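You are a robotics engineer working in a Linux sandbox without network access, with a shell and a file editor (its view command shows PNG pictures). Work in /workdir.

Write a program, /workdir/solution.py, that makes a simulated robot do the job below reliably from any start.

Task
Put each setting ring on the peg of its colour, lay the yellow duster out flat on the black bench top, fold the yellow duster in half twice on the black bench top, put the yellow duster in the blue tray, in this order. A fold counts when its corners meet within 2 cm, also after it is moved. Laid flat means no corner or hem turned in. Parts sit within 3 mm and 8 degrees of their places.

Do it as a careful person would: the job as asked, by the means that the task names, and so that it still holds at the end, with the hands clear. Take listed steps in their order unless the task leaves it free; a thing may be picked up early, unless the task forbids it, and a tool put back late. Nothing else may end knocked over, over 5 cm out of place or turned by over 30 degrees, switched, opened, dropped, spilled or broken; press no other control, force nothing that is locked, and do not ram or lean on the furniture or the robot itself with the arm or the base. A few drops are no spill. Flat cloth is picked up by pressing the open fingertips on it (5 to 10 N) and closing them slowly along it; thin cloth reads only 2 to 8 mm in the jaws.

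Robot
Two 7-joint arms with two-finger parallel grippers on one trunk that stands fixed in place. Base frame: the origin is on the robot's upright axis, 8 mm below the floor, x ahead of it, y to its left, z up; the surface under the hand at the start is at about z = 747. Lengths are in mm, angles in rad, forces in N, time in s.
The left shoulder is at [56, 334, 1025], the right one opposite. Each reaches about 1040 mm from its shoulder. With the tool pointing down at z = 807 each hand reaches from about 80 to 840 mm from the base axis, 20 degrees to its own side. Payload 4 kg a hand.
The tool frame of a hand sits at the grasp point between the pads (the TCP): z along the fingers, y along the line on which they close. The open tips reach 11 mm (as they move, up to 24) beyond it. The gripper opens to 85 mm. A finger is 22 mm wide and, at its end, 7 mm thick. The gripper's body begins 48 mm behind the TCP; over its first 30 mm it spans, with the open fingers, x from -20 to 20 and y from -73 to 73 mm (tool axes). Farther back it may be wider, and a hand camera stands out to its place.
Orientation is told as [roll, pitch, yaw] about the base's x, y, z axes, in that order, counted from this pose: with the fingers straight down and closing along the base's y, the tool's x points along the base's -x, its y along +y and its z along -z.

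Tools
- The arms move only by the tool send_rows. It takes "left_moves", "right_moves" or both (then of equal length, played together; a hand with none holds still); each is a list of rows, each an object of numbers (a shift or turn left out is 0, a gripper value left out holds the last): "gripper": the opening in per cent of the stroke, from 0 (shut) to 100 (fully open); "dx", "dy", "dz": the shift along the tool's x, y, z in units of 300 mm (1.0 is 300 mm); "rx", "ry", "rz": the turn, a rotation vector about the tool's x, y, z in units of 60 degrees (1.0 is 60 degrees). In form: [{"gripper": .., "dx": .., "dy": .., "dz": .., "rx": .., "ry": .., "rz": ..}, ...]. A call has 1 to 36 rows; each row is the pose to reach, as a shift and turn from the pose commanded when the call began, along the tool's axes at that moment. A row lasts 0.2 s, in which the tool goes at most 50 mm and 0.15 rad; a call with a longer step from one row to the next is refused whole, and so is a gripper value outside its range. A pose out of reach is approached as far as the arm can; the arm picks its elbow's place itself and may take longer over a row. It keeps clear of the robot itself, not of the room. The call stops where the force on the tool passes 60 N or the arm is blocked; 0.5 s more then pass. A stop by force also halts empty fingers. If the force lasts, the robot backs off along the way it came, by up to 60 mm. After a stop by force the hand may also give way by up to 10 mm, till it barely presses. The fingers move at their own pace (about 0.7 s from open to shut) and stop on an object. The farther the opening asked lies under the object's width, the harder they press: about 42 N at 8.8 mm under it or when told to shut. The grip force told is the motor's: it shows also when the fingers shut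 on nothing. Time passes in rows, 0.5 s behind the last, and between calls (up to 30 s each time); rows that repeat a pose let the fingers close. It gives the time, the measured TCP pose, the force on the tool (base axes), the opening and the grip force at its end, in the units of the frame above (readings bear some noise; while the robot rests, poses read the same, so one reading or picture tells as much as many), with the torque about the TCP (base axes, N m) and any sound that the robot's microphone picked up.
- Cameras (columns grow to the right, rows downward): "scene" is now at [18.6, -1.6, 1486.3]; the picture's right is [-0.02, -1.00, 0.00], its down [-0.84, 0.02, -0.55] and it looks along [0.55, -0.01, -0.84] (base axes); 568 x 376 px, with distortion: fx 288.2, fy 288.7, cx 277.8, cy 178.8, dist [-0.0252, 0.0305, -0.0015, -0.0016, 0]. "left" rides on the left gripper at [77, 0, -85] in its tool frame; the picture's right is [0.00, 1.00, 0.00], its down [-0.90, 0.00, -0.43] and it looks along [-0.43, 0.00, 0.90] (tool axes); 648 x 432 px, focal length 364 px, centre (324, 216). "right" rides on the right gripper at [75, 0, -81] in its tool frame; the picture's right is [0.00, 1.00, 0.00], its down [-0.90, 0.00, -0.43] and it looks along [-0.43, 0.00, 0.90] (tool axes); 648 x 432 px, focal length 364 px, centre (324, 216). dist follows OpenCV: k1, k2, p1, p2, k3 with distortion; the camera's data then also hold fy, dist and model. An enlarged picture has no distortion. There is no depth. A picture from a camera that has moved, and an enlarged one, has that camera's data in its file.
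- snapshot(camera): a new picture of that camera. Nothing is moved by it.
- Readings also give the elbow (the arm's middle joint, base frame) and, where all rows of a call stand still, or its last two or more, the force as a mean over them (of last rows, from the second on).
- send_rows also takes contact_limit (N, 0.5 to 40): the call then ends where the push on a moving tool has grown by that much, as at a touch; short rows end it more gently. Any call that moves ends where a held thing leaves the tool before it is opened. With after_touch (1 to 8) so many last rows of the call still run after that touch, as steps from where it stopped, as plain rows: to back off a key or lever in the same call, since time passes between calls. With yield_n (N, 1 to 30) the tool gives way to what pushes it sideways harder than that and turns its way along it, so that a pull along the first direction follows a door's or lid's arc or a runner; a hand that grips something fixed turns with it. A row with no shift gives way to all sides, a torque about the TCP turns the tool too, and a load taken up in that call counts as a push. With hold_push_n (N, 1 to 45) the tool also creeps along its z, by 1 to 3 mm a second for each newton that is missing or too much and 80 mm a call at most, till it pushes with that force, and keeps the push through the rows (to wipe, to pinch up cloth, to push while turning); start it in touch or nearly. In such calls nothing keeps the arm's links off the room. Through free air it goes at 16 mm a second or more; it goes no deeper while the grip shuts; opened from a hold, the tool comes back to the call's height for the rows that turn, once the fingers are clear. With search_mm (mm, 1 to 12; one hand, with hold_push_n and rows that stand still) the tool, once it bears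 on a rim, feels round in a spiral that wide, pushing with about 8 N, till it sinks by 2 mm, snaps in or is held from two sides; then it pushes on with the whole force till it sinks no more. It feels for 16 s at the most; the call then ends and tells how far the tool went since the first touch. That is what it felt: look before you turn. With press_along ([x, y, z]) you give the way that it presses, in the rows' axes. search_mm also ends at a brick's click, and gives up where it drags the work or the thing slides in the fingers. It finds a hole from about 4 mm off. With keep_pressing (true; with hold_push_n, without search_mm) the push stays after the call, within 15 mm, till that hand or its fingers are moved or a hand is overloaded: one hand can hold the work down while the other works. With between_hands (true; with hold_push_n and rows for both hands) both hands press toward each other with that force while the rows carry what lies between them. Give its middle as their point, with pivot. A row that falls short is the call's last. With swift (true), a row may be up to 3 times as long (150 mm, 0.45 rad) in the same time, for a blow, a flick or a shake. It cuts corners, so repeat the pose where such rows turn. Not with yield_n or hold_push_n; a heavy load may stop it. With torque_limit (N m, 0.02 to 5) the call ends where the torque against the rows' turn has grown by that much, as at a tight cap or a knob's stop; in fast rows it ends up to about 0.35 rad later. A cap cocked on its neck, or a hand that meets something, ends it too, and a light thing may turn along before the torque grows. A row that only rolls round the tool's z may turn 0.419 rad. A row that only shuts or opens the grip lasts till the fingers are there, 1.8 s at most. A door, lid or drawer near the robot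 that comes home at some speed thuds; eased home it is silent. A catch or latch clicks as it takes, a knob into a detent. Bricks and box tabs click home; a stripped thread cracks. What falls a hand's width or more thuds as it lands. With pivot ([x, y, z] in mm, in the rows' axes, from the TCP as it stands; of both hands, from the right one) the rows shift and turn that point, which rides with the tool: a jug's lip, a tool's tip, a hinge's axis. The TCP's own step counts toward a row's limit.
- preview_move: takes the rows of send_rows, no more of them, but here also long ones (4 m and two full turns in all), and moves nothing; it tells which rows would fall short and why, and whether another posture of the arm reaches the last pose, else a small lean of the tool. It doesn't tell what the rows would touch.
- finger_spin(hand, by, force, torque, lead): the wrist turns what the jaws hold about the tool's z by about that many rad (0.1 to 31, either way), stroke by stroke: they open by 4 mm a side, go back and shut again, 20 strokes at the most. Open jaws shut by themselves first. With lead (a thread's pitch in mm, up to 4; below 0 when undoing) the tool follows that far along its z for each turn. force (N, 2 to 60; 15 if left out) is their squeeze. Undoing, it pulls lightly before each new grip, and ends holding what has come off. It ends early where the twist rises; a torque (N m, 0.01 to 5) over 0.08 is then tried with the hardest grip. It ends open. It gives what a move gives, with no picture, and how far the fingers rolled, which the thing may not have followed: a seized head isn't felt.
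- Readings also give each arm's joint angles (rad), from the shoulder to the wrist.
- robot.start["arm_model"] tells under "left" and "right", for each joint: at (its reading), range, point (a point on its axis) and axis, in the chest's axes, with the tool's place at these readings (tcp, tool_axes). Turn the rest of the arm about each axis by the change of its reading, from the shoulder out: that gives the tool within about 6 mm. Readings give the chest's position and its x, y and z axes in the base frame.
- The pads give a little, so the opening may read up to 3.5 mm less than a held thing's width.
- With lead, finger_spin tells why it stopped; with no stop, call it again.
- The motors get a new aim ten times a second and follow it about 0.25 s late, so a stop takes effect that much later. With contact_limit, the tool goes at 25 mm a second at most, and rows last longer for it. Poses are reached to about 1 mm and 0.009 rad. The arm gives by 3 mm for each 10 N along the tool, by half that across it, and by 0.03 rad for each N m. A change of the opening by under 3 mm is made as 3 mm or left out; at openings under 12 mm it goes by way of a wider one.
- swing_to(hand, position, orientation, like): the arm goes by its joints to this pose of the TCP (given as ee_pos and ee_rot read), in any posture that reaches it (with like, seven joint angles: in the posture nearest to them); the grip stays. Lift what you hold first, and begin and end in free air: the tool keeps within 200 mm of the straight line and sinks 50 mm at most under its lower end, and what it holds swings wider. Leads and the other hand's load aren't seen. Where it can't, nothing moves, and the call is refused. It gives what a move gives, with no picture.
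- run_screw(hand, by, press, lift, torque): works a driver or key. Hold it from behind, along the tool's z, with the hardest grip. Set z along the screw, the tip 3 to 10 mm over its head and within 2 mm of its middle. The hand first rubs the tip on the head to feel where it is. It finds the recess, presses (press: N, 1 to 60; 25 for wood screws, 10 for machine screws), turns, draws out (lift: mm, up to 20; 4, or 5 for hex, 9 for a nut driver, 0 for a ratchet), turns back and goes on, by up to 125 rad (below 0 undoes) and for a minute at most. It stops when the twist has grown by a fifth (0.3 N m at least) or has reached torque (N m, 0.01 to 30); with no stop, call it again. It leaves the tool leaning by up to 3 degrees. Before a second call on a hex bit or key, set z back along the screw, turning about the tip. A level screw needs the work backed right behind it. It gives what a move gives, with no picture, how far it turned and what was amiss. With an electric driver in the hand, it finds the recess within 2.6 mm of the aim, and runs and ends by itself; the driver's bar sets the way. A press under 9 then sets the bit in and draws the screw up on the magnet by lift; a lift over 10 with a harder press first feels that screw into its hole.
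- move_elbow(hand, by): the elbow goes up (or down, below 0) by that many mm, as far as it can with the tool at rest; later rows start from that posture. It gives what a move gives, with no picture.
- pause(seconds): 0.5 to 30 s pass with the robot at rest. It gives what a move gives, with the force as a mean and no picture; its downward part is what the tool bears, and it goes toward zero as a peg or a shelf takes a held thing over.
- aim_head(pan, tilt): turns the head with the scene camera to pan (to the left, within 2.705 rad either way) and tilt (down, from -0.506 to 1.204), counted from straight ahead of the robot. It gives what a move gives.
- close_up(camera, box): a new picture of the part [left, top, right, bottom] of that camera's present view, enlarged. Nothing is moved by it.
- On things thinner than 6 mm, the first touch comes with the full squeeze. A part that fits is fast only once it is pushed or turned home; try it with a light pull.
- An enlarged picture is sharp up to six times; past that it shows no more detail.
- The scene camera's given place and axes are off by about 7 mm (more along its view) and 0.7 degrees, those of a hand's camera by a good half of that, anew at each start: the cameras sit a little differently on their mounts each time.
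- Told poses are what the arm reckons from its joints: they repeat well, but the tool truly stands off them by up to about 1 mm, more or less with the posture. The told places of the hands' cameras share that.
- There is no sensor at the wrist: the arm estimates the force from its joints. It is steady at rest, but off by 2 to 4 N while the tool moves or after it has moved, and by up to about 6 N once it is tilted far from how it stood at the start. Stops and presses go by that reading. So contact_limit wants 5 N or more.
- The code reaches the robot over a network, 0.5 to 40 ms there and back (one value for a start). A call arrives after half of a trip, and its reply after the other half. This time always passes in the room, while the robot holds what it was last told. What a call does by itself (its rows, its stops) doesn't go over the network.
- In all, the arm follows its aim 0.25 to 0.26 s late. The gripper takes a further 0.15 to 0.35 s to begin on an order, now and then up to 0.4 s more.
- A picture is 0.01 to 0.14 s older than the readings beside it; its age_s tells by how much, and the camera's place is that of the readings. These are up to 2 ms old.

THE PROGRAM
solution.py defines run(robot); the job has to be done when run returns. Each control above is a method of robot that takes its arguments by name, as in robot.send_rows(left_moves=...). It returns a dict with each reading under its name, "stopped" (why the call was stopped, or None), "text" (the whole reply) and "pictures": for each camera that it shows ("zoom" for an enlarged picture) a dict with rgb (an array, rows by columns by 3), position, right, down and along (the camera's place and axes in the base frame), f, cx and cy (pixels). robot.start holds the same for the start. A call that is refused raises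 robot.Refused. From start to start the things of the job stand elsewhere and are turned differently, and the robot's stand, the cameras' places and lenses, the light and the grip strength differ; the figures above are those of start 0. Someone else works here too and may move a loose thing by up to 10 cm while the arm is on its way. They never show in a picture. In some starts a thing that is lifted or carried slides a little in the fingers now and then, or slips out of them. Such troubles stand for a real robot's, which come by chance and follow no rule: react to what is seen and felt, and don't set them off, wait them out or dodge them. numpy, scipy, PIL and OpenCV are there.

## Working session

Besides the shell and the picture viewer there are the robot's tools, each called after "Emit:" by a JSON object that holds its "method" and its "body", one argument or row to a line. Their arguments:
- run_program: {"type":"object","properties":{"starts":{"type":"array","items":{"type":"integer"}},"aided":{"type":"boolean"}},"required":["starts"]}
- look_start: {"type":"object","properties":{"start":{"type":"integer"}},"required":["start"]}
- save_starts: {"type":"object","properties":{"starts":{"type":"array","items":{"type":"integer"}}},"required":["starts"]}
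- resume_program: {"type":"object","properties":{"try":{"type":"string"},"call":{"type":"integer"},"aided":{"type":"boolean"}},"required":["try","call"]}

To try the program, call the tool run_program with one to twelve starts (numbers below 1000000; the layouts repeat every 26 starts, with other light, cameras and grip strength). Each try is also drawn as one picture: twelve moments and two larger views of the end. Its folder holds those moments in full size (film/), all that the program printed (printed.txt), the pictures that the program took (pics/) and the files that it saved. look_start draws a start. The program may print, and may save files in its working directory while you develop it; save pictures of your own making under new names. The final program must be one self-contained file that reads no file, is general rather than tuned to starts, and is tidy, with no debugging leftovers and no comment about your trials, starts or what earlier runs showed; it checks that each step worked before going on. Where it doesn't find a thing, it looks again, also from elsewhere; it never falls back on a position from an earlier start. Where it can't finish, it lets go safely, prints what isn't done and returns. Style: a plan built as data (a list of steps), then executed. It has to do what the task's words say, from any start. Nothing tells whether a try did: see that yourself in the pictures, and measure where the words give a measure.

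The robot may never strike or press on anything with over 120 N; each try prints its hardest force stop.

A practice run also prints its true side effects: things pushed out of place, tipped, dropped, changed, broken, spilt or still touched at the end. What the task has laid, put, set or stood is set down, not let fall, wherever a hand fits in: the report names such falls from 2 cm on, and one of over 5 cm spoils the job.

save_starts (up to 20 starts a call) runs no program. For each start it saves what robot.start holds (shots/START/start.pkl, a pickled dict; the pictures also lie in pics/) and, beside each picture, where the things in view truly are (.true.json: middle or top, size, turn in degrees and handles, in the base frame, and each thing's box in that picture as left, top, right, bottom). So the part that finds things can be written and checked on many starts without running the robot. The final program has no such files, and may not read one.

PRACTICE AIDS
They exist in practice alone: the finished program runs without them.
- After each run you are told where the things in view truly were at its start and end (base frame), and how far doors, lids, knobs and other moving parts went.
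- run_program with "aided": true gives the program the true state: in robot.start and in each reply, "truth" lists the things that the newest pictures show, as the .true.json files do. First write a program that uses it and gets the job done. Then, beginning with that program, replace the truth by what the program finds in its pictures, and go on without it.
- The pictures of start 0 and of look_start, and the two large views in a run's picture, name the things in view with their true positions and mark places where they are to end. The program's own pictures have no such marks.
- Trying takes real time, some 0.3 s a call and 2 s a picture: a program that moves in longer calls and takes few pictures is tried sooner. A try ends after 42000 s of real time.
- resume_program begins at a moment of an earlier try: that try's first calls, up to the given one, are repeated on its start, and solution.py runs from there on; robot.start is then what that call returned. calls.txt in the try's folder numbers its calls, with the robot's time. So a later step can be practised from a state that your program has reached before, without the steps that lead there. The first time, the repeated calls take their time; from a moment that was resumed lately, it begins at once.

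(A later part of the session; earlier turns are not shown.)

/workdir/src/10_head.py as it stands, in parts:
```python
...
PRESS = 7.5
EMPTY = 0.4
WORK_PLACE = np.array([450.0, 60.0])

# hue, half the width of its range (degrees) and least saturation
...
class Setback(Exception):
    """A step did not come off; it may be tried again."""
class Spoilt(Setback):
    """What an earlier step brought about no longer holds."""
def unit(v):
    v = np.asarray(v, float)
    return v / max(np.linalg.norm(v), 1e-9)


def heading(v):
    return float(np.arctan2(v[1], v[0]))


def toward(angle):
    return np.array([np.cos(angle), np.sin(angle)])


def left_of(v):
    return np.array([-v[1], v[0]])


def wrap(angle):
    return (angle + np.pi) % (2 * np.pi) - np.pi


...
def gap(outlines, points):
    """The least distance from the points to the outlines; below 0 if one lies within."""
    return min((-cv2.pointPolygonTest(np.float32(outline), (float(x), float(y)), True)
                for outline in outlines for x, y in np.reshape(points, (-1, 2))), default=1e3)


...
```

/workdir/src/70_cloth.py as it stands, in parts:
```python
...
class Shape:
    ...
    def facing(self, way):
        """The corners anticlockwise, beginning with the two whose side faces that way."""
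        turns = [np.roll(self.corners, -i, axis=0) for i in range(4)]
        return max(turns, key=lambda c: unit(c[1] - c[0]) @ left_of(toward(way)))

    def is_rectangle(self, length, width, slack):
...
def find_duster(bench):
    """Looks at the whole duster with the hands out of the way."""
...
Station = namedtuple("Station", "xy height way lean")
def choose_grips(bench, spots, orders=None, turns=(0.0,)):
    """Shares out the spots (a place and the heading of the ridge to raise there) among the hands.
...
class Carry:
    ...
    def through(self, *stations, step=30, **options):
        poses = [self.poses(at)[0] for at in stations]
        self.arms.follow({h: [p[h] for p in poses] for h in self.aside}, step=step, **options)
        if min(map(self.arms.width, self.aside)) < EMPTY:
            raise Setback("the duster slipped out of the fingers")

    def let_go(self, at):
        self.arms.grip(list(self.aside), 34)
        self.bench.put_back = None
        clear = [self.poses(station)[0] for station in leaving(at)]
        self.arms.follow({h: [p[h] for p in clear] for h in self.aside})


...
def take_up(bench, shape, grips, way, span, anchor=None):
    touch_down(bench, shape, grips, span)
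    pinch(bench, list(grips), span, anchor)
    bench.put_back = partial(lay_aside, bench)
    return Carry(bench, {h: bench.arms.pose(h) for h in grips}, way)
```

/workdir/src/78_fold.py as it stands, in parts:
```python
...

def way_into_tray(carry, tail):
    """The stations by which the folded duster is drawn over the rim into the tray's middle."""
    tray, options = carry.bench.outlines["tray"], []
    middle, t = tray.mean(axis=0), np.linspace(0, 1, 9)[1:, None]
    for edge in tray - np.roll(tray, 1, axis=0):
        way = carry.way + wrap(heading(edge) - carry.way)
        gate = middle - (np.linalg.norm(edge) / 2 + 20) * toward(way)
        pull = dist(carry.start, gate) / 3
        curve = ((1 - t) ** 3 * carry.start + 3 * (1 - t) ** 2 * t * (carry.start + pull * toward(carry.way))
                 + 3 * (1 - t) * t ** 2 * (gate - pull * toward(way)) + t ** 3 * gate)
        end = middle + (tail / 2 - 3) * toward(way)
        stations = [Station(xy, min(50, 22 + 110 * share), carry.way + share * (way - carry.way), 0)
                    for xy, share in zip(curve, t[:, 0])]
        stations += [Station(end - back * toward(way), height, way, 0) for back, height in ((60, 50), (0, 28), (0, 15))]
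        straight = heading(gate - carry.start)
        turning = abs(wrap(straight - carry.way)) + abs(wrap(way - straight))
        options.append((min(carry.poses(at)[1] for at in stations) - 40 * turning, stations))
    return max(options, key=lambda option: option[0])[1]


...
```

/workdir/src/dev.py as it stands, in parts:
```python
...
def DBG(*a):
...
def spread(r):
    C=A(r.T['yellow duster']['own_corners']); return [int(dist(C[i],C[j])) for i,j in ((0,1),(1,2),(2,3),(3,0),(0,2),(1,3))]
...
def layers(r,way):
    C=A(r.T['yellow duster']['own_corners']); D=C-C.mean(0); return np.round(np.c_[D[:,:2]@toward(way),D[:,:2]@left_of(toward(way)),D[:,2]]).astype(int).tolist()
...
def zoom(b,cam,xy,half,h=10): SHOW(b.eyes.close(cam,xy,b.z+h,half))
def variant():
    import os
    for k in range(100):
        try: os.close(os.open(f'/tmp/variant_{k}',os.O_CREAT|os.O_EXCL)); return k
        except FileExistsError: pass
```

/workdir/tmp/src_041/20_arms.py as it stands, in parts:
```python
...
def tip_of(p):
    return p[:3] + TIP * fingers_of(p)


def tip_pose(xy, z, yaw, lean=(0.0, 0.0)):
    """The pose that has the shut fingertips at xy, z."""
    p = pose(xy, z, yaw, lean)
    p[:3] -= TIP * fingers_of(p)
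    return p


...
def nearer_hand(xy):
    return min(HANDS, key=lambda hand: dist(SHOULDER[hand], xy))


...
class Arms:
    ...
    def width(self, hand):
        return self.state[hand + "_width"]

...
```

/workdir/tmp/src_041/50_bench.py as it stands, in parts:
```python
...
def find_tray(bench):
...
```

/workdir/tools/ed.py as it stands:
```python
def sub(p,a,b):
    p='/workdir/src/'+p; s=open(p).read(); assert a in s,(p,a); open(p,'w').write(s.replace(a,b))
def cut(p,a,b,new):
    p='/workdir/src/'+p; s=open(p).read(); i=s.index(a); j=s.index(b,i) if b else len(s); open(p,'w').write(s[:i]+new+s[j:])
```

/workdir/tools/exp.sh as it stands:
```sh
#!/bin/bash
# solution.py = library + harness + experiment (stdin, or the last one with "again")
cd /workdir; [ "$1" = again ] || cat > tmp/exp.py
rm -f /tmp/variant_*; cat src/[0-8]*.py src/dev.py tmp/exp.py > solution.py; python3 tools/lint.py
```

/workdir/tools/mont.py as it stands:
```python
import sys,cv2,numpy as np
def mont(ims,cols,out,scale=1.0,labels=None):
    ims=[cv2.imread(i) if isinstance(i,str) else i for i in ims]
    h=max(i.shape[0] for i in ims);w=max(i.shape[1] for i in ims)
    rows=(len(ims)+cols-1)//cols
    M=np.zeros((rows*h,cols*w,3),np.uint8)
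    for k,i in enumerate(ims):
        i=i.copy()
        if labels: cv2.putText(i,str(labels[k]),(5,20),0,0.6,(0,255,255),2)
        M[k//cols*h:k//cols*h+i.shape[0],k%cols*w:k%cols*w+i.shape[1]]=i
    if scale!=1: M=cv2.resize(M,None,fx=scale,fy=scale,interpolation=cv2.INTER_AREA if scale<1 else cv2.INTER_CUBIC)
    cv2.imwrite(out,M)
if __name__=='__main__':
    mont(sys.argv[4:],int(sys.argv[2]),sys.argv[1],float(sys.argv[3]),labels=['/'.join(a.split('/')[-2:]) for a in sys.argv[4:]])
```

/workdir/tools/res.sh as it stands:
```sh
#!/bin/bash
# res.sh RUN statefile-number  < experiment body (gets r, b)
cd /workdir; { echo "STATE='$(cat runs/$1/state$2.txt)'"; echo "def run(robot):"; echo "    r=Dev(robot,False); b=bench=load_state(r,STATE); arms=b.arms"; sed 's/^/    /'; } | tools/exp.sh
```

Emit:
{"method": "resume_program", "body": {
  "try": "044_start26",
  "call": 171,
  "aided": true
}}

```text
start 26: the program ran to its end; ended at 323 s after 20 calls; force stops 0; side effects: gc cloth is still touched; picture: runs/046_start26/film.png
truly, at the start (base frame, mm): wooden peg stand middle [696.0, 267.0, 753.0], turned 75.0 degrees; white-banded setting ring middle [662.0, 455.0, 741.0], turned 118.0 degrees; blue-banded setting ring middle [471.0, 411.0, 741.0], turned -167.0 degrees; green-banded setting ring middle [348.0, 120.0, 741.0], turned -132.0 degrees; red-banded setting ring middle [406.0, 462.0, 741.0], turned -8.0 degrees; yellow duster middle [745.0, -38.0, 756.0], its own corners [[665.0, 9.0, 735.0], [665.0, -128.0, 735.0], [812.0, -10.0, 760.0], [707.0, 97.0, 735.0]], 23% lying open; black bench top top [636.0, -14.0, 734.0], turned -86.0 degrees; tray top [559.0, -272.0, 738.0], turned -99.0 degrees; brass thumb nut middle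 [545.0, 706.0, 742.0], turned -86.0 degrees; brass thumb nut middle [610.0, 711.0, 742.0], turned -86.0 degrees; orange rubber stop middle [480.0, 702.0, 742.0], turned -86.0 degrees; black clamp bar middle [571.0, 773.0, 739.0], turned -87.0 degrees; blue tray middle [559.0, -272.0, 746.0], turned -99.0 degrees
truly, at the end (base frame, mm): wooden peg stand middle [695.0, 266.0, 753.0], turned 75.0 degrees; white-banded setting ring middle [673.0, 185.0, 759.0], turned 145.0 degrees; blue-banded setting ring middle [686.0, 232.0, 759.0], turned -141.0 degrees; green-banded setting ring middle [701.0, 285.0, 759.0], turned -60.0 degrees; red-banded setting ring middle [716.0, 344.0, 759.0], turned 1.0 degrees; yellow duster middle [558.0, -272.0, 743.0], its own corners [[653.0, -195.0, 739.0], [645.0, -189.0, 739.0], [645.0, -188.0, 747.0], [654.0, -214.0, 741.0]], 25% lying open; black bench top top [636.0, -14.0, 734.0], turned -86.0 degrees; tray top [559.0, -272.0, 738.0], turned -99.0 degrees; blue tray middle [559.0, -272.0, 746.0], turned -99.0 degrees; orange rubber stop middle [480.0, 702.0, 742.0], turned -86.0 degrees; brass thumb nut middle [347.0, 744.0, 742.0], turned -86.0 degrees
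variant 0 10 45
before [[4, 4, -2], [-4, -5, -2], [-6, -4, 3], [5, 4, 1]]
8.7
drag [[3, 5, -2], [-4, -5, -2], [-6, -4, 3], [7, 4, 1]]
turn [[2, 4, -2], [-4, -6, -2], [-5, -4, 3], [7, 5, 1]]
rise [[0, 4, -2], [-6, -6, -2], [-7, -5, 4], [13, 6, 0]]
over [[-1, 3, -3], [-7, -6, -3], [-9, -4, 1], [17, 6, 4]]
end [[-2, 3, -2], [-7, -5, -2], [-8, -6, 6], [17, 8, 0]]
```

Emit:
{"method": "resume_program", "body": {
  "try": "044_start26",
  "call": 171,
  "aided": true
}}

```text
start 26: the program ran to its end; ended at 324 s after 20 calls; force stops 0; side effects: gc cloth is still touched; picture: runs/047_start26/film.png
truly, at the start (base frame, mm): wooden peg stand middle [696.0, 267.0, 753.0], turned 75.0 degrees; white-banded setting ring middle [662.0, 455.0, 741.0], turned 118.0 degrees; blue-banded setting ring middle [471.0, 411.0, 741.0], turned -167.0 degrees; green-banded setting ring middle [348.0, 120.0, 741.0], turned -132.0 degrees; red-banded setting ring middle [406.0, 462.0, 741.0], turned -8.0 degrees; yellow duster middle [745.0, -38.0, 756.0], its own corners [[665.0, 9.0, 735.0], [665.0, -128.0, 735.0], [812.0, -10.0, 760.0], [707.0, 97.0, 735.0]], 23% lying open; black bench top top [636.0, -14.0, 734.0], turned -86.0 degrees; tray top [559.0, -272.0, 738.0], turned -99.0 degrees; brass thumb nut middle [545.0, 706.0, 742.0], turned -86.0 degrees; brass thumb nut middle [610.0, 711.0, 742.0], turned -86.0 degrees; orange rubber stop middle [480.0, 702.0, 742.0], turned -86.0 degrees; black clamp bar middle [571.0, 773.0, 739.0], turned -87.0 degrees; blue tray middle [559.0, -272.0, 746.0], turned -99.0 degrees
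truly, at the end (base frame, mm): wooden peg stand middle [695.0, 266.0, 753.0], turned 75.0 degrees; white-banded setting ring middle [673.0, 185.0, 759.0], turned 145.0 degrees; blue-banded setting ring middle [686.0, 232.0, 759.0], turned -141.0 degrees; green-banded setting ring middle [701.0, 285.0, 759.0], turned -60.0 degrees; red-banded setting ring middle [716.0, 344.0, 759.0], turned 1.0 degrees; yellow duster middle [556.0, -273.0, 743.0], its own corners [[648.0, -195.0, 739.0], [640.0, -187.0, 739.0], [640.0, -186.0, 748.0], [647.0, -210.0, 743.0]], 25% lying open; black bench top top [636.0, -14.0, 734.0], turned -86.0 degrees; tray top [559.0, -272.0, 738.0], turned -99.0 degrees; blue tray middle [559.0, -272.0, 746.0], turned -99.0 degrees; orange rubber stop middle [480.0, 702.0, 742.0], turned -86.0 degrees; brass thumb nut middle [347.0, 744.0, 742.0], turned -86.0 degrees
variant 1 10 80
before [[4, 4, -2], [-4, -5, -2], [-6, -4, 3], [5, 4, 1]]
7.2
drag [[0, 5, -2], [-5, -6, -2], [-6, -4, 4], [10, 5, 1]]
turn [[1, 5, -2], [-5, -6, -2], [-6, -5, 4], [10, 6, 1]]
rise [[0, 5, -2], [-5, -6, -2], [-7, -5, 4], [12, 6, 0]]
over [[1, 4, -3], [-7, -6, -3], [-8, -4, -1], [14, 6, 7]]
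end [[0, 4, -3], [-7, -5, -3], [-8, -5, 6], [15, 6, 1]]
```

```bash
cd /workdir; export PYTHONPATH=$PYTHONPATH:tools; cat > tmp/body.py <<'E'
V=variant(); W,back,off,high=[(38,12,0,60),(50,18,20,60)][V%2]; low=10; print('variant',V,W,back,off,high)
side,shape=b.duster_side/2,find_duster(b); w0=b.crease-np.pi/2; print('before',layers(r,w0))
right,left,*hem=shape.facing(w0); ahead=left_of(unit(right-left)); mid=(left+right)/2-off*left_of(ahead)
grips=choose_grips(b,[(mid-back*ahead,heading(left-right))],[['right']])
p=grips['right']; grips['right']=tip_pose(tip_of(p)[:2],b.z+3,p[3],0.15*ahead)
carry=take_up(b,shape,grips,heading(ahead),W,-ahead); zoom(b,'scene',shape.middle,150); print('pinched',arms.width('right'),layers(r,w0))
tray=b.outlines['tray']; mid=tray.mean(0); way=min((heading(e) for e in tray-np.roll(tray,1,0)),key=lambda w:abs(w+1.57))
L=134; P0=carry.start-L*ahead; P1=mid-(125+60+L)*toward(way); w1=heading(P1-P0)
def go(name,*st):
    carry.through(*st,step=20); zoom(b,'scene',st[-1].xy-70*toward(st[-1].way),150); print(name,layers(r,st[-1].way))
go('drag',*[Station(P0+L*toward(w),low,w,0) for w in np.linspace(carry.way,w1,6)[1:]],*[Station(P1+L*toward(w),low,w,0) for w in np.linspace(w1,way,7)])
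at=lambda s,h: Station(mid+s*toward(way),h,way,0)
go('rise',at(-150,45),at(-100,min(high,60)))
go('over',at(-20,high))
go('end',at(25,high),at(70,35),at(70,15))
carry.let_go(at(70,15)); find_duster(b); print('after',layers(r,way),spread(r))
E
tools/res.sh 044_start26 053 < tmp/body.py
```

```text
(no output)
```

Emit:
{"method": "resume_program", "body": {
  "try": "044_start26",
  "call": 171,
  "aided": true
}}

```text
start 26: the program ran to its end; ended at 328 s after 24 calls; force stops 0; side effects: none; picture: runs/048_start26/film.png
truly, at the start (base frame, mm): wooden peg stand middle [696.0, 267.0, 753.0], turned 75.0 degrees; white-banded setting ring middle [662.0, 455.0, 741.0], turned 118.0 degrees; blue-banded setting ring middle [471.0, 411.0, 741.0], turned -167.0 degrees; green-banded setting ring middle [348.0, 120.0, 741.0], turned -132.0 degrees; red-banded setting ring middle [406.0, 462.0, 741.0], turned -8.0 degrees; yellow duster middle [745.0, -38.0, 756.0], its own corners [[665.0, 9.0, 735.0], [665.0, -128.0, 735.0], [812.0, -10.0, 760.0], [707.0, 97.0, 735.0]], 23% lying open; black bench top top [636.0, -14.0, 734.0], turned -86.0 degrees; tray top [559.0, -272.0, 738.0], turned -99.0 degrees; brass thumb nut middle [545.0, 706.0, 742.0], turned -86.0 degrees; brass thumb nut middle [610.0, 711.0, 742.0], turned -86.0 degrees; orange rubber stop middle [480.0, 702.0, 742.0], turned -86.0 degrees; black clamp bar middle [571.0, 773.0, 739.0], turned -87.0 degrees; blue tray middle [559.0, -272.0, 746.0], turned -99.0 degrees
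truly, at the end (base frame, mm): wooden peg stand middle [695.0, 266.0, 753.0], turned 75.0 degrees; white-banded setting ring middle [673.0, 185.0, 759.0], turned 145.0 degrees; blue-banded setting ring middle [686.0, 232.0, 759.0], turned -141.0 degrees; green-banded setting ring middle [701.0, 285.0, 759.0], turned -60.0 degrees; red-banded setting ring middle [716.0, 344.0, 759.0], turned 1.0 degrees; yellow duster middle [570.0, -270.0, 744.0], its own corners [[531.0, -146.0, 739.0], [515.0, -167.0, 739.0], [506.0, -174.0, 744.0], [515.0, -173.0, 744.0]], 27% lying open; black bench top top [636.0, -14.0, 734.0], turned -86.0 degrees; tray top [559.0, -272.0, 738.0], turned -99.0 degrees; blue tray middle [559.0, -272.0, 746.0], turned -99.0 degrees; orange rubber stop middle [480.0, 702.0, 742.0], turned -86.0 degrees; brass thumb nut middle [347.0, 744.0, 742.0], turned -86.0 degrees
variant 0 38 12 0 60
before [[-4, 4, -2], [5, -4, -2], [4, -6, 3], [-4, 5, 1]]
pinched 2.9 [[-5, 4, -2], [5, -4, -2], [3, -6, 3], [-3, 5, 1]]
drag [[-4, 5, -2], [3, -4, -2], [2, -5, 3], [-1, 5, 2]]
rise [[-12, 7, -3], [1, -4, -2], [6, -8, 3], [4, 4, 2]]
over [[-19, 11, -5], [3, -2, -4], [8, -9, 5], [8, 0, 3]]
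end [[-21, 11, -2], [2, -1, -2], [11, -10, 2], [8, 0, 2]]
after [[-21, 11, -2], [2, -1, -2], [11, -9, 2], [8, 0, 2]] [26, 12, 9, 31, 37, 7]
```

Emit:
{"method": "resume_program", "body": {
  "try": "044_start26",
  "call": 171,
  "aided": true
}}

```text
start 26: the program ran to its end; ended at 330 s after 24 calls; force stops 0; side effects: none; picture: runs/049_start26/film.png
truly, at the start (base frame, mm): wooden peg stand middle [696.0, 267.0, 753.0], turned 75.0 degrees; white-banded setting ring middle [662.0, 455.0, 741.0], turned 118.0 degrees; blue-banded setting ring middle [471.0, 411.0, 741.0], turned -167.0 degrees; green-banded setting ring middle [348.0, 120.0, 741.0], turned -132.0 degrees; red-banded setting ring middle [406.0, 462.0, 741.0], turned -8.0 degrees; yellow duster middle [745.0, -38.0, 756.0], its own corners [[665.0, 9.0, 735.0], [665.0, -128.0, 735.0], [812.0, -10.0, 760.0], [707.0, 97.0, 735.0]], 23% lying open; black bench top top [636.0, -14.0, 734.0], turned -86.0 degrees; tray top [559.0, -272.0, 738.0], turned -99.0 degrees; brass thumb nut middle [545.0, 706.0, 742.0], turned -86.0 degrees; brass thumb nut middle [610.0, 711.0, 742.0], turned -86.0 degrees; orange rubber stop middle [480.0, 702.0, 742.0], turned -86.0 degrees; black clamp bar middle [571.0, 773.0, 739.0], turned -87.0 degrees; blue tray middle [559.0, -272.0, 746.0], turned -99.0 degrees
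truly, at the end (base frame, mm): wooden peg stand middle [695.0, 266.0, 753.0], turned 75.0 degrees; white-banded setting ring middle [673.0, 185.0, 759.0], turned 145.0 degrees; blue-banded setting ring middle [686.0, 232.0, 759.0], turned -141.0 degrees; green-banded setting ring middle [701.0, 285.0, 759.0], turned -60.0 degrees; red-banded setting ring middle [716.0, 344.0, 759.0], turned 1.0 degrees; yellow duster middle [570.0, -289.0, 743.0], its own corners [[495.0, -198.0, 739.0], [488.0, -205.0, 739.0], [486.0, -203.0, 744.0], [497.0, -198.0, 743.0]], 25% lying open; black bench top top [636.0, -14.0, 734.0], turned -86.0 degrees; tray top [559.0, -272.0, 738.0], turned -99.0 degrees; blue tray middle [559.0, -272.0, 746.0], turned -99.0 degrees; orange rubber stop middle [480.0, 702.0, 742.0], turned -86.0 degrees; brass thumb nut middle [347.0, 744.0, 742.0], turned -86.0 degrees
variant 1 50 18 20 60
before [[-4, 4, -2], [5, -4, -2], [4, -6, 3], [-4, 5, 1]]
pinched 7.5 [[-4, 4, -2], [5, -4, -2], [3, -6, 3], [-3, 6, 1]]
drag [[-4, 3, -2], [4, -3, -2], [4, -5, 3], [-4, 5, 1]]
rise [[-5, 3, -2], [5, -3, -2], [4, -5, 3], [-4, 5, 1]]
over [[-3, 2, 2], [2, -2, -6], [3, -6, -2], [-2, 5, 6]]
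end [[-4, 3, -2], [5, -3, -2], [3, -5, 3], [-4, 5, 2]]
after [[-4, 3, -2], [5, -3, -2], [3, -5, 3], [-4, 5, 2]] [9, 5, 12, 4, 11, 12]
```

```bash
cd /workdir; export PYTHONPATH=$PYTHONPATH:tools; python3 tools/mont.py tmp/a.png 4 0.6 $(ls runs/048_start26/[vw]*.png | sort -t/ -k3.2 | sed -n '1p;2p;4p;7p') $(ls runs/049_start26/[vw]*.png | sort -t/ -k3.2| sed -n '2p;4p;5p;7p')
```

```text
(no output)
```

View /workdir/tmp/a.png

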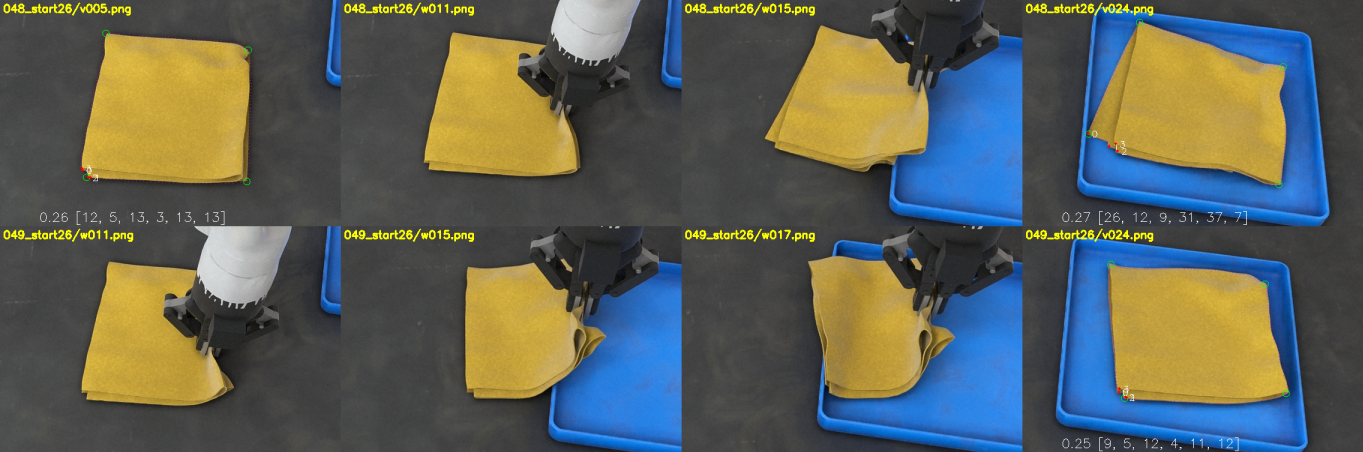

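```bash
cd /workdir; export PYTHONPATH=$PYTHONPATH:tools; python3 - <<'E'
from ed import *
cut('78_fold.py','def way_into_tray',None,'''def take_all_layers(bench, hand):
    """Pinches the folded duster at the side where both halves show their first crease."""
    for span, inside, aside in ((50, 18, 20), (58, 19, 12), (64, 24, 20), (54, 14, 4)):
        shape = find_duster(bench)
        right, left = shape.facing(bench.crease - np.pi / 2)[:2]
        ahead = left_of(unit(right - left))
        xy = (left + right) / 2 - inside * ahead - aside * left_of(ahead)
        grips = choose_grips(bench, [(xy, heading(left - right))], [[hand]])
        grips = grips and {hand: tip_pose(xy, bench.z + 3, grips[hand][3], grips[hand][4:] + 0.15 * ahead)}
        carry = take_up(bench, shape, grips, heading(ahead), span, anchor=-ahead)
        if bench.arms.width(hand) > FOUR_LAYERS:
            return carry, shape
        at = Station(carry.start + 8 * ahead, 12, carry.way, 0)
        carry.through(at)
        carry.let_go(at)
    raise Setback("the fingers did not catch all four layers")


def way_into_tray(carry, shape):
    """The stations by which the folded duster is slid to the tray and drawn over its rim."""
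    tray = carry.bench.outlines["tray"]
    middle = tray.mean(axis=0)
    ahead = unit(max(tray - np.roll(tray, 1, axis=0),
                     key=lambda edge: unit(edge) @ (toward(carry.way) + unit(middle - carry.start))))
    way, off_middle = carry.way + wrap(heading(ahead) - carry.way), carry.start - shape.middle
    end = middle + 10 * ahead + np.linalg.norm(off_middle) * toward(heading(off_middle) + way - carry.way)
    rim = end + ((tray - end) @ ahead).min() * ahead
    slide = rim - min(60, (rim - carry.start) @ ahead - 10) * ahead - carry.start
    swerve = wrap(heading(slide) - way) * min(np.linalg.norm(slide) / 300, 0.8)
    return [Station(carry.start + 0.1 * slide, 10, carry.way, 0),
            Station(carry.start + 0.5 * slide, 10, way + swerve, 0),
            Station(carry.start + slide, 12, way + swerve / 2, 0),
            Station(rim - 25 * ahead, 48, way + swerve / 3, 0),
            Station(rim + 25 * ahead, 60, way + swerve / 5, 0),
            Station(end - 35 * ahead, 60, way, 0), Station(end, 35, way, 0), Station(end, 15, way, 0)]


def lies_in_tray(bench, shape):
    return max(gap([bench.outlines["tray"]], xy) for xy in shape.hull) < 0


def put_in_tray(bench):
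    find_tray(bench)
    side, shape = bench.duster_side / 2, find_duster(bench)
    if shape.is_rectangle(side, side, 30) and not lies_in_tray(bench, shape):
        carry, shape = take_all_layers(bench, nearer_hand(bench.outlines["tray"].mean(axis=0)))
        stations = way_into_tray(carry, shape)
        carry.through(*stations, step=20)
        carry.let_go(stations[-1])
        bench.crease = stations[-1].way + np.pi / 2
        shape = find_duster(bench)
    if not shape.is_rectangle(side, side, 30):
        raise Spoilt("the folds have come apart")
    DBG('  in tray', max(gap([bench.outlines["tray"]], xy) for xy in shape.hull))
    if not lies_in_tray(bench, shape):
        raise Setback("the duster does not lie within the tray")
''')
sub('10_head.py','EMPTY = 0.4\n','EMPTY = 0.4\nFOUR_LAYERS = 5.5\n')
E
cat src/60_rings.py; tools/log.sh 041_start8 "STEP see" 200 | head -30
```

```text
# ---------------------------------------------------------------------------------------------
# The setting rings
# ---------------------------------------------------------------------------------------------

Hold = namedtuple("Hold", "lean take_yaw put_yaw")
CARRY_HEIGHT = STAND_HEIGHT + 10


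def rings_in(bench, view, xy, half, scale):
    rings = loose_rings(Plan(view, xy, half, bench.z + RING_HEIGHT, scale))
    return [ring for ring in rings if gap([bench.outlines["stand"]], ring.xy) > 5]


def find_rings(bench, colours=COLOURS):
    """Looks over the bench till the loose rings of these colours are found."""
    missing = set(colours)
    for view, xy in bench.search():
        for ring in rings_in(bench, view, xy, 270, 1.6):
            if ring.colour in missing:
                bench.rings[ring.colour] = ring, view, view.pixels(ring.xy, bench.z + RING_HEIGHT)
                bench.outlines[ring.colour] = circle(ring.xy, ring.radius)
                bench.radii[ring.colour] = ring.radius
                missing.discard(ring.colour)
        if not missing:
            return
    raise Setback(f"no loose {' or '.join(sorted(missing))} ring was found")


def ring_pose(xy, foot, yaw, lean):
    """The pose in which the pads are round a ring that stands at xy on the level `foot`."""
    return tip_pose(xy - 5 * np.sin(lean) * toward(yaw), foot + 1.5 + 11 * np.sin(lean), yaw,
                    lean * toward(yaw))


def choose_hold(hand, radius, take, put):
    """How to hold a ring so that the arm reaches, and the fingers have room, where it is taken and
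    where it is put; each of these is a place, its level and the outlines in the way there."""
    def best_yaw(lean, xy, foot, obstacles):
        def merit(yaw):
            fingers = [xy + side * (radius + out) * left_of(toward(yaw))
                       for side in (-1, 1) for out in (12, 32)]
            p = ring_pose(xy, foot, yaw, lean)
            reach = min(ease(hand, p), ease(hand, shifted(p, dz=CLEAR_HEIGHT)))
            return (min(reach, 45) + 5 * min(reach, 10) + 3 * min(gap(obstacles, fingers), 25)
                    - 2 * abs(yaw - easy_yaw(hand, xy)))

        return max((merit(yaw), yaw) for yaw in easy_yaw(hand, xy) + np.linspace(-2.7, 2.7, 55))

    holds = []
    for lean in np.arange(0, 0.8, 0.1):
        (taking, take_yaw), (putting, put_yaw) = best_yaw(lean, *take), best_yaw(lean, *put)
        holds.append((taking + putting - 25 * lean, Hold(lean, take_yaw, put_yaw)))
    return max(holds)[1]


def hover_over_ring(bench, colour):
    """Brings the open fingers over the ring, following it if it has been moved."""
    hand, top = bench.ring_hand, bench.z + RING_HEIGHT
    ring, first_view, pixel = bench.rings.pop(colour)
    del bench.outlines[colour]
    peg = (bench.pegs[colour].xy, bench.z + BLOCK_HEIGHT,
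           [circle(p.xy, p.radius - 4) for c, p in bench.pegs.items() if c != colour])
    high = True
    for _ in range(8):
        if high:
            hold = choose_hold(hand, ring.radius, (ring.xy, bench.z, bench.others()), peg)
        over = ring_pose(ring.xy, bench.z + (95 if high else 30), hold.take_yaw, hold.lean)
        direct = dist(bench.arms.position(hand)[:2], over[:2]) < 20
        bench.go({hand: over}, 0 if direct else CLEAR_HEIGHT, opening=2 * ring.radius + 16)
        view = bench.eyes.whole(hand)
        near = rings_in(bench, view, ring.xy, 150, 2.5)
        rim = rim_near(Plan(view, ring.xy, 40, top, 4), ring.xy, ring.radius, 3.0)
        same = [r for r in near if r.colour == colour or dist(r.xy, ring.xy) < 15]
        same = [r for r in same + [rim] * (rim.support > 0.6) if abs(r.radius - ring.radius) < 1]
        for other in near:
            if other.colour in bench.rings:
                bench.outlines[other.colour] = circle(other.xy, other.radius)
        if not same:
            raise Setback(f"the {colour} ring is no longer where it was seen")
        still, ring = dist(same[0].xy, ring.xy) < (15 if high else 5), same[0]
        if still and not high:
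            if dist(first_view.ground(pixel, top), ring.xy) < 12 and first_view.error is bench.overview.error:
                bench.landmarks.append((first_view, pixel, ring.xy, top))
            bench.radii[colour] = ring.radius
            return ring, hold
        high = not still
    raise Setback(f"the {colour} ring does not stay in one place")


def route(bench, start, goal):
    """A corner by way of which a low load passes as little over other things as it can, and the
    height at which to carry it."""
    steps, shares = np.arange(-240, 241, 20), np.linspace(0, 1, 30)[:, None]
    corners = ((start + goal) / 2 + grid_of(steps, steps))[:, None]
    legs, room, cost = [end + shares * (corners - end) for end in (start, goal)], bench.room(), 0
    for leg in legs:
        heap = np.array([gap([bench.outlines["duster"]], line[::3]) for line in leg])
        toll = np.clip(35 - room(leg), 0, None).mean(axis=1) / 4
        cost += np.linalg.norm(leg[:, -1] - leg[:, 0], axis=1) * (1 + toll) + 5 * np.clip(70 - heap, 0, 70)
    best = cost.argmin()
    low = gap([bench.outlines["duster"]], [leg[best, 5:] for leg in legs]) > 25
    return corners[best, 0], CARRY_HEIGHT if low else CLEAR_HEIGHT


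def carry_ring(bench, goal):
    here = bench.arms.pose(bench.ring_hand)
    start, end = tip_of(here)[:2], tip_of(goal)[:2]
    corner, height = route(bench, start, end)
    between = here + (goal - here) * dist(start, corner) / (dist(start, corner) + dist(corner, end) + 1)
    way = [here, shifted(between, corner - tip_of(between)[:2]), goal]
    raised = [shifted(p, dz=max(0, bench.z + height - tip_of(p)[2])) for p in way]
    bench.arms.move(bench.ring_hand, *raised, goal, step=30)


def free_place(bench, near):
    """A bare place on the bench, close to the given one and in easy reach of the hand."""
    steps = np.arange(-250, 251, 10)
    places = near + grid_of(steps, steps)
    reach = np.linalg.norm(places - SHOULDER[bench.ring_hand], axis=1)
    merit = (10 * np.minimum(bench.room()(places[None])[0], 70) - np.linalg.norm(places - near, axis=1)
             - 3 * np.abs(reach - np.clip(reach, 300, 620)))
    return places[merit.argmax()]


def set_ring_down(bench):
    """Stands the ring that the hand holds, if it still does, on a bare place of the bench."""
    arms, hand = bench.arms, bench.ring_hand
    if arms.holds(hand):
        here = arms.pose(hand)
        xy = free_place(bench, tip_of(here)[:2])
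        over = within_reach(hand, xy, bench.z + CARRY_HEIGHT, here[3], here[4:])[1]
        carry_ring(bench, over)
        arms.move(hand, shifted(over, dz=-CARRY_HEIGHT), step=4, contact_limit=7)
        arms.grip([hand], arms.width(hand) + 20)
    bench.put_back = None


def line_up(bench, colour, ring, hold, offset):
    """Sees the held ring and its peg in one picture, and returns the pose that seats the ring.
    `offset` is where the ring's top was when it was gripped, in the tool's axes."""
    arms, hand, foot = bench.arms, bench.ring_hand, bench.z + BLOCK_HEIGHT
    peg = bench.pegs[colour]
    beside = peg.xy + 22 * toward(hold.put_yaw)
    carry_ring(bench, ring_pose(beside, bench.z + CARRY_HEIGHT, hold.put_yaw, hold.lean))
    view = bench.eyes.whole(hand)
    top = arms.position(hand) + arms.axes(hand) @ offset
    held = rim_near(Plan(view, top, 40, top[2], 5), top[:2], ring.radius, 3.0)
    plan = Plan(view, peg.xy, 45, foot, 4)
    disc = peg_discs(plan).get(colour) or rim_near(plan, peg.xy, peg.radius, 3.0)
    DBG('held', held.xy - top[:2], held.radius - ring.radius, held.support, 'disc', disc.xy - peg.xy, disc.radius - peg.radius, disc.support)
    if held.support < 0.5 or dist(held.xy, top[:2]) > 1.2 or abs(held.radius - ring.radius) > 1.2:
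        raise Setback(f"the {colour} ring has shifted in the fingers")
    if disc.support < 0.5 or dist(disc.xy, peg.xy) > 12:
        raise Setback("the peg stand is no longer where it was seen")
    bench.note_pegs({c: p._replace(xy=p.xy + disc.xy - peg.xy) for c, p in bench.pegs.items()})
    return shifted(arms.pose(hand), disc.xy - held.xy, foot + RING_HEIGHT - top[2])


def slide_on(bench, seated):
    """Lowers the held ring over the peg till it stands on the block."""
    arms, hand = bench.arms, bench.ring_hand
    above = shifted(seated, dz=CARRY_HEIGHT - BLOCK_HEIGHT)
    arms.move(hand, above, step=12)
    arms.settle({hand: above})
    arms.move(hand, shifted(seated, dz=0.5), step=2.5, contact_limit=7)
    DBG('slide', arms.position(hand) - seated[:3], arms.force(hand))
    short = arms.position(hand)[2] - seated[2]
    if short > 2:
        search = {"search_mm": 4} if short > 14 else {}
        arms.call("send_rows", **{hand + "_moves": [{}] * 5}, hold_push_n=8, **search)
        DBG('search', arms.position(hand) - seated[:3], arms.force(hand))
    if arms.position(hand)[2] > seated[2] + 12:
        arms.move(hand, above)
        raise Setback("the ring did not go down the peg")


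def sits_on_peg(bench, view, colour):
    peg, radius = bench.pegs[colour], bench.radii[colour]
    plan = Plan(view, peg.xy, 40, bench.z + BLOCK_HEIGHT + RING_HEIGHT, 4)
    rim = rim_near(plan, peg.xy, radius, 2.5)
    DBG('sits', colour, rim.xy - peg.xy, rim.radius - radius, rim.support)
    return rim.support > 0.5 and dist(rim.xy, peg.xy) < 5 and abs(rim.radius - radius) < 1.2


def look_at_peg(bench, colour):
    """Whether the ring is on its peg, as seen from up to three sides."""
    return any(sits_on_peg(bench, bench.look_down(bench.ring_hand, bench.pegs[colour].xy, 200, spin), colour)
               for spin in (0.0, 1.5, -1.5))


def stray_in(bench, plan, colour):
    """The middle and the outline of something that is pale or of the ring's colour, has about
    its size and is no known thing; None if there is no such thing."""
    radius, known = bench.radii[colour], np.zeros(plan.seen.shape, bool)
    odd = pale(plan) if colour == "white" else pale(plan) | plan.coloured(colour)
    for c in {colour, "white", *bench.seated}:
        peg = bench.pegs[c]
        levels = [(peg.radius + 2, BLOCK_HEIGHT), (8, STAND_HEIGHT)]
        levels += [(bench.radii[c] + 3, BLOCK_HEIGHT + RING_HEIGHT)] * (c in bench.seated)
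        known |= plan.inside(hull_of([plan.view.lifted(xy, bench.z + height, plan.z)
                                      for size, height in levels for xy in circle(peg.xy, size)]))
    known |= bench.room("stand")(plan.grid) < 12
    for patch in plan.patches(plan.shaped(plan.shaped(odd & ~known, cv2.MORPH_CLOSE, 4), cv2.MORPH_OPEN, 7), 180):
        box = box_round(plan.grid[patch])
        if 1.4 * radius < np.linalg.norm(length_and_width(box)[0]) < 2 * radius + 14:
            votes = np.float32(plan.inside(hull_of(plan.grid[patch]))) * 2 - ~known
            fit = cv2.filter2D(votes, -1, np.float32(plan.disc(2 * radius)))
            return plan.grid[fit >= fit.max() - 4 * radius * plan.scale ** 2].mean(axis=0), box
    return None


def rescue_ring(bench, colour, xy):
    """Stands a ring that lies on the stand, leans on it or lies on its side back on the bench."""
    arms, hand, radius = bench.arms, bench.ring_hand, bench.radii[colour]
    arms.grip([hand], STROKE)
    for _ in range(2):
        stray = stray_in(bench, Plan(bench.look_down(hand, xy, 220), xy, 50, bench.z + 24, 3), colour)
        if stray is None:
            return False
        xy, box = stray
    length, width = length_and_width(box)
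    DBG('stray', xy, np.linalg.norm([length, width], axis=1), gap([bench.outlines["stand"]], xy))
    if gap([bench.outlines["stand"]], xy) > radius + 15:
        if np.linalg.norm(width) > 0.8 * np.linalg.norm(length):
            return False
        way = max(unit(width), -unit(width), key=lambda way: gap(bench.others(), xy + 30 * way))
        yaw = wound(hand, xy, heading(length))
        start, end = (within_reach(hand, xy + reach * way, bench.z + 2 * radius - 5, yaw, np.zeros(2))[1]
                      for reach in (-28, 10))
        bench.go({hand: start}, opening=0)
        arms.move(hand, end, step=5, contact_limit=10)
        return True
    foot = bench.z + BLOCK_HEIGHT * (gap([bench.outlines["stand"]], xy) < 0)
    pegs = [circle(peg.xy, bench.radii[c] if c in bench.seated else 5) for c, peg in bench.pegs.items()]
    spot = (xy, foot, pegs if foot > bench.z else bench.others())
    hold = choose_hold(hand, radius, spot, spot)
    round_it = ring_pose(xy, foot, hold.take_yaw, hold.lean)
    bench.go({hand: shifted(round_it, dz=45)}, opening=2 * radius + 16)
    arms.move(hand, round_it, step=4, contact_limit=6)
    arms.rise([hand], 1.5)
    bench.put_back = partial(set_ring_down, bench)
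    arms.grip([hand], 2 * radius + 3, 4, 4)
    arms.rise([hand], STAND_HEIGHT, step=10)
    set_ring_down(bench)
    return True


def regain_ring(bench, colour):
    """Finds a ring that has been lost sight of: on its peg, or else ready to be taken again."""
    bench.seated.discard(colour)
    view = follow_stand(bench)
    middle = bench.outlines["stand"].mean(axis=0)
    stray = stray_in(bench, Plan(view, middle, 150, bench.z + 24, 2), colour)
    if sits_on_peg(bench, view, colour) and look_at_peg(bench, colour):
        return bench.seated.add(colour)
    if stray and -99 < gap([bench.outlines["stand"]], stray[0]) < bench.radii[colour]:
        rescue_ring(bench, colour, stray[0])
    with contextlib.suppress(Setback):
        return find_rings(bench, [colour])
    if look_at_peg(bench, colour):
        return bench.seated.add(colour)
    for view, xy in bench.search(near=middle):
        stray = stray_in(bench, Plan(view, xy, 200, bench.z + RING_HEIGHT, 1.6), colour)
        if stray and rescue_ring(bench, colour, stray[0]):
            break
        bench.rest()
    return find_rings(bench, [colour])


def put_ring(bench, colour):
    if colour not in bench.rings:
        regain_ring(bench, colour)
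    if colour in bench.seated:
        return
    arms, hand, top = bench.arms, bench.ring_hand, bench.z + RING_HEIGHT
    ring, hold = hover_over_ring(bench, colour)
    DBG(colour, ring, hold)
    round_it = ring_pose(ring.xy, bench.z, hold.take_yaw, hold.lean)
    arms.move(hand, shifted(round_it, dz=20), round_it, step=5, contact_limit=8)
    if arms.position(hand)[2] > round_it[2] + 3:
        raise Setback(f"the fingers met something beside the {colour} ring")
    bench.put_back = partial(set_ring_down, bench)
    arms.grip([hand], 2 * ring.radius + 3, 2 * ring.radius - 10, 2 * ring.radius - 10)
    held = rim_near(Plan(bench.eyes.whole(hand), ring.xy, 40, top, 5), ring.xy, ring.radius, 3.0)
    DBG('width', arms.width(hand), held.xy - ring.xy, held.radius - ring.radius, held.support)
    if abs(arms.width(hand) + 1.5 - 2 * ring.radius) > 4 or held.support < 0.5:
        raise Setback(f"the {colour} ring is not in the fingers")
    offset = arms.axes(hand).T @ ([*held.xy, top] - arms.position(hand))
    slide_on(bench, line_up(bench, colour, held, hold, offset))
    arms.grip([hand], 2 * ring.radius + 10)
    bench.put_back = None
    arms.rise([hand], 45, step=20)
    if not sits_on_peg(bench, bench.eyes.whole(hand), colour):
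        raise Setback(f"the {colour} ring is not seen on its peg")
    bench.seated.add(colour)


def check_rings(bench):
    """Makes sure that every ring is still on its peg, and puts back any that is not."""
    bench.rest()
    view = follow_stand(bench)
    for colour in COLOURS:
        if not (sits_on_peg(bench, view, colour) or look_at_peg(bench, colour)):
            put_ring(bench, colour)
    bench.rest()
#196 STEP see that the rings are still on their pegs
#199 stand [220.  65.] [217.7  64.2] [-3.   1.9]
#199 sits white [-2.3 -0.3] -0.27 0.46
#201 sits white [-1.5  0.5] 0.57 0.54
#201 sits blue [-0.3 -0.8] 0.32 0.39
#203 sits blue [-0.4  1.1] 2.18 0.72
#205 sits blue [-0.2 -0.2] -2.17 0.42
#207 sits blue [-1.6  0.2] -1.7 0.41
#210 stand [220.   65.1] [217.7  64.2] [-3.   2.2]
#210 sits blue [-0.1  0.4] 0.69 0.52
#212 sits blue [1.8 0.4] 0.14 0.44
#214 sits blue [0.  0.1] -1.89 0.43
#216 sits blue [-1.3 -0.2] -1.89 0.4
#244 sits blue [-0.3  1.3] 2.0 0.69
#246 sits blue [0.3 0.4] -1.62 0.41
#248 sits blue [0.  0.3] -2.37 0.41
#331 SETBACK no loose blue ring was found
#331 STEP see that the rings are still on their pegs
#334 stand [221.3  65.3] [217.7  64.2] [-2.9  2.1]
#334 sits white [-2.9  0.4] 0.79 0.58
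#334 sits blue [-1.1 -0.6] 1.3 0.58
#336 sits blue [-0.  -0.5] 0.59 0.6
#336 sits green [-3.1  2. ] 0.13 1.0
#336 sits red [-1.2  1.2] 0.17 0.98
```

```bash
cd /workdir; export PYTHONPATH=$PYTHONPATH:tools; cat src/40_finding.py; grep -h "sits\|disc" runs/041_start8/log.txt | head -12; ls runs/041_start8/pics | grep -E "^(19[7-9]|20[0-8])_.*png" | tr '\n' ' '; sed -n '199,208p' runs/041_start8/calls.txt | cut -c1-100
```

```text
# ---------------------------------------------------------------------------------------------
# Finding things in pictures
# ---------------------------------------------------------------------------------------------

Round = namedtuple("Round", "xy radius support")
Ring = namedtuple("Ring", "xy radius bore colour")


def rim_near(plan, xy, radius, slack):
    """The circle along the sharpest edge within `slack` mm of the given one; its support is the
    share of the way round on which that edge was found."""
    ways = toward(np.linspace(0, 2 * np.pi, 120, endpoint=False)).T
    for reach in (slack, min(slack, 1.0)):
        radii = np.arange(max(radius - reach - 0.5, 0), radius + reach + 0.5, 0.05)
        strip = plan.sample(plan.rgb, xy + ways[:, None] * radii[:, None])
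        steep = np.linalg.norm(ndimage.gaussian_filter1d(strip, 5, axis=1, order=1), axis=2)
        edge = xy + ways * radii[steep.argmax(axis=1), None]
        fit = least_squares(lambda c: np.linalg.norm(edge - c[:2], axis=1) - c[2],
                            [*xy, np.median(np.linalg.norm(edge - xy, axis=1))],
                            loss="cauchy", f_scale=0.25)
        xy, radius = fit.x[:2], fit.x[2]
    return Round(xy, radius, float(np.mean(np.abs(fit.fun) < 0.5)))


def as_round(plan, patch):
    return plan.grid[patch].mean(axis=0), np.sqrt(plan.area(patch) / np.pi)


def pale(plan, share=0.0):
    """What is colourless, clearly brighter than the bench about it, and has at least that share
    of the greatest brightness near it."""
    dim = cv2.GaussianBlur(plan.rgb.min(axis=2), (0, 0), 0.8)
    bench = ndimage.grey_opening(dim, size=int(48 * plan.scale))
    least = np.maximum(np.minimum(1.3 * bench + 8, bench + 50),
                       share * ndimage.maximum_filter(dim, size=int(24 * plan.scale)))
    return (dim > least) & (plan.saturation < 0.2) & plan.seen


def peg_discs(plan):
    """The coloured discs round the pegs' feet, by colour."""
    wood, discs = plan.coloured("warm"), {}
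    for colour in ("red", "green", "blue", "white"):
        mask = pale(plan) & (plan.saturation < 0.13) if colour == "white" else plan.coloured(colour)
        mask = plan.shaped(ndimage.binary_fill_holes(mask), cv2.MORPH_OPEN, 7)
        for patch in plan.patches(mask, 400):
            xy, radius = as_round(plan, plan.inside(hull_of(plan.grid[patch])))
            border = np.abs(np.linalg.norm(plan.grid - xy, axis=2) - radius - 4) < 2
            if radius < 32 and wood[border].mean() > 0.5 and plan.seen[border].all():
                rim = rim_near(plan, xy, radius, 3.0)
                if rim.support > 0.6 and all(dist(xy, d.xy) > 30 for d in discs.values()):
                    discs[colour] = rim
    return discs


def band_colour(plan, xy, radius):
    """The colour on the side of a ring that faces the camera; None if it does not show."""
    facing = heading(plan.view.place[:2] - xy)
    side = np.array([[plan.view.lifted(xy + radius * toward(facing + a), plan.z - below, plan.z)
                      for a in np.linspace(-0.7, 0.7, 15)] for below in (5, 7, 9)])
    if np.linalg.norm(side[1] - xy, axis=1).max() < radius + 1.5:
        return None
    typical = np.median(plan.sample(plan.rgb, side), axis=(0, 1), keepdims=True)
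    hue, saturation, _ = cv2.cvtColor(typical, cv2.COLOR_RGB2HSV)[0, 0]
    if saturation < 0.14:
        return "white"
    return next((c for c in COLOURS if c in HUES and has_hue(hue, c)), None)


def loose_rings(plan):
    """The rings that lie on the bench: pale, round and with a dark bore."""
    rings, patches = [], []
    for share in (0.0, 0.75):
        whole = ndimage.binary_fill_holes(pale(plan, share))
        patches += plan.patches(plan.shaped(whole, cv2.MORPH_OPEN, 14), 350)
    for patch in patches:
        middle, size = as_round(plan, patch)
        if size > 27 or any(dist(middle, ring.xy) < 15 for ring in rings):
            continue
        dark = patch & (plan.value < 0.72 * np.median(plan.value[patch]))
        holes = [as_round(plan, hole) for hole in
                 plan.patches(plan.shaped(dark, cv2.MORPH_OPEN, 3), 12)]
        holes = [(xy, bore) for xy, bore in holes if dist(xy, middle) < 7 and bore < 0.5 * size]
        if not holes:
            continue
        xy, bore = holes[0]
        outline = patch & ~ndimage.binary_erosion(patch)
        rough = np.percentile(np.linalg.norm(plan.grid[outline] - xy, axis=1), 25)
        rim = rim_near(plan, xy, rough, 1.5)
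        if rim.support > 0.55 and dist(rim.xy, xy) < 1.5:
            rings.append(Ring(rim.xy, rim.radius, bore, band_colour(plan, rim.xy, rim.radius)))
    return rings


def front_edge(plan):
    """A point on the bench's front edge and the way from there onto the bench. The top's front
    face shows as a thin dark line."""
    ys = np.arange(-330.0, 331.0, 10.0)
    xs = np.arange(150.0, 420.0)
    found = []
    for slope in np.arange(-0.3, 0.3, 0.004):
        lines = np.stack([xs[:, None] + slope * ys, np.tile(ys, (len(xs), 1))], axis=-1)
        shade = np.log(plan.sample(plan.value, lines) + 5)
        dip = np.median(np.minimum(shade[:-20], shade[20:]) - shade[10:-10], axis=1)
        found.append((dip.max(), xs[10 + dip.argmax()], slope))
    _, x, slope = max(found)
    return np.array([x + 5, 0.0]), unit([1.0, -slope])


def side_edge(plan, front, side):
    """A point on the bench's left (1) or right (-1) edge, beyond which all is brighter, and the
    way from there onto the bench."""
    point, inward = front
    outward, reach = side * left_of(inward), np.arange(250.0, 800.0, 4.0)
    lines = point + reach[:, None, None] * outward + np.arange(30.0, 750.0, 10.0)[:, None] * inward
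    shade = np.percentile(plan.sample(plan.rgb[..., 1], lines), 45, axis=1)
    beyond = np.r_[shade[:-1] > 1.6 * np.median(shade[:40]), True]
    return point + (reach[beyond.argmax()] - 25) * outward, -outward


def tops_of(plan, colour, height, least):
    """The corners of the tops of boxes of that colour and height, from a map of their level."""
    whole = ndimage.binary_fill_holes(plan.shaped(plan.coloured(colour), cv2.MORPH_CLOSE, 9))
    eye = plan.view.place
    foot = eye[:2] + (plan.grid - eye[:2]) * (1 - height / (eye[2] - plan.z + height))
    return [box_round(plan.grid[patch & (plan.sample(np.float32(patch), foot) > 0.5)])
            for patch in plan.patches(plan.shaped(whole, cv2.MORPH_OPEN, 9), least)]

#47 held [-0.5 -0.2] -0.34 0.8 disc [-0.4  0.2] -0.41 1.0
#55 sits white [ 0.3 -0.1] 0.02 0.78
#64 held [ 0.2 -0.5] -0.11 0.84 disc [-0.2 -0.2] -0.2 1.0
#72 sits blue [-0.7 -0.5] 0.01 0.99
#81 held [0.  0.1] -0.03 0.78 disc [-1.1 -0.8] -0.14 1.0
#89 sits green [-0.  -0.3] -0.06 1.0
#98 held [-0.5 -0.5] 0.05 0.89 disc [-0.5 -0.8] -0.08 0.89
#106 sits red [1.2 0.3] -0.01 1.0
#199 sits white [-2.3 -0.3] -0.27 0.46
#201 sits white [-1.5  0.5] 0.57 0.54
#201 sits blue [-0.3 -0.8] 0.32 0.39
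#203 sits blue [-0.4  1.1] 2.18 0.72
198_zoom.png 206_scene.png 207_zoom.png 208_zoom.png 199 351.5 s snapshot
200 353.2 s send_rows
201 353.3 s snapshot
202 354.6 s send_rows
203 354.7 s snapshot
204 357.8 s send_rows
205 357.9 s snapshot
206 363.4 s send_rows
207 363.4 s snapshot
208 364.1 s send_rows
```

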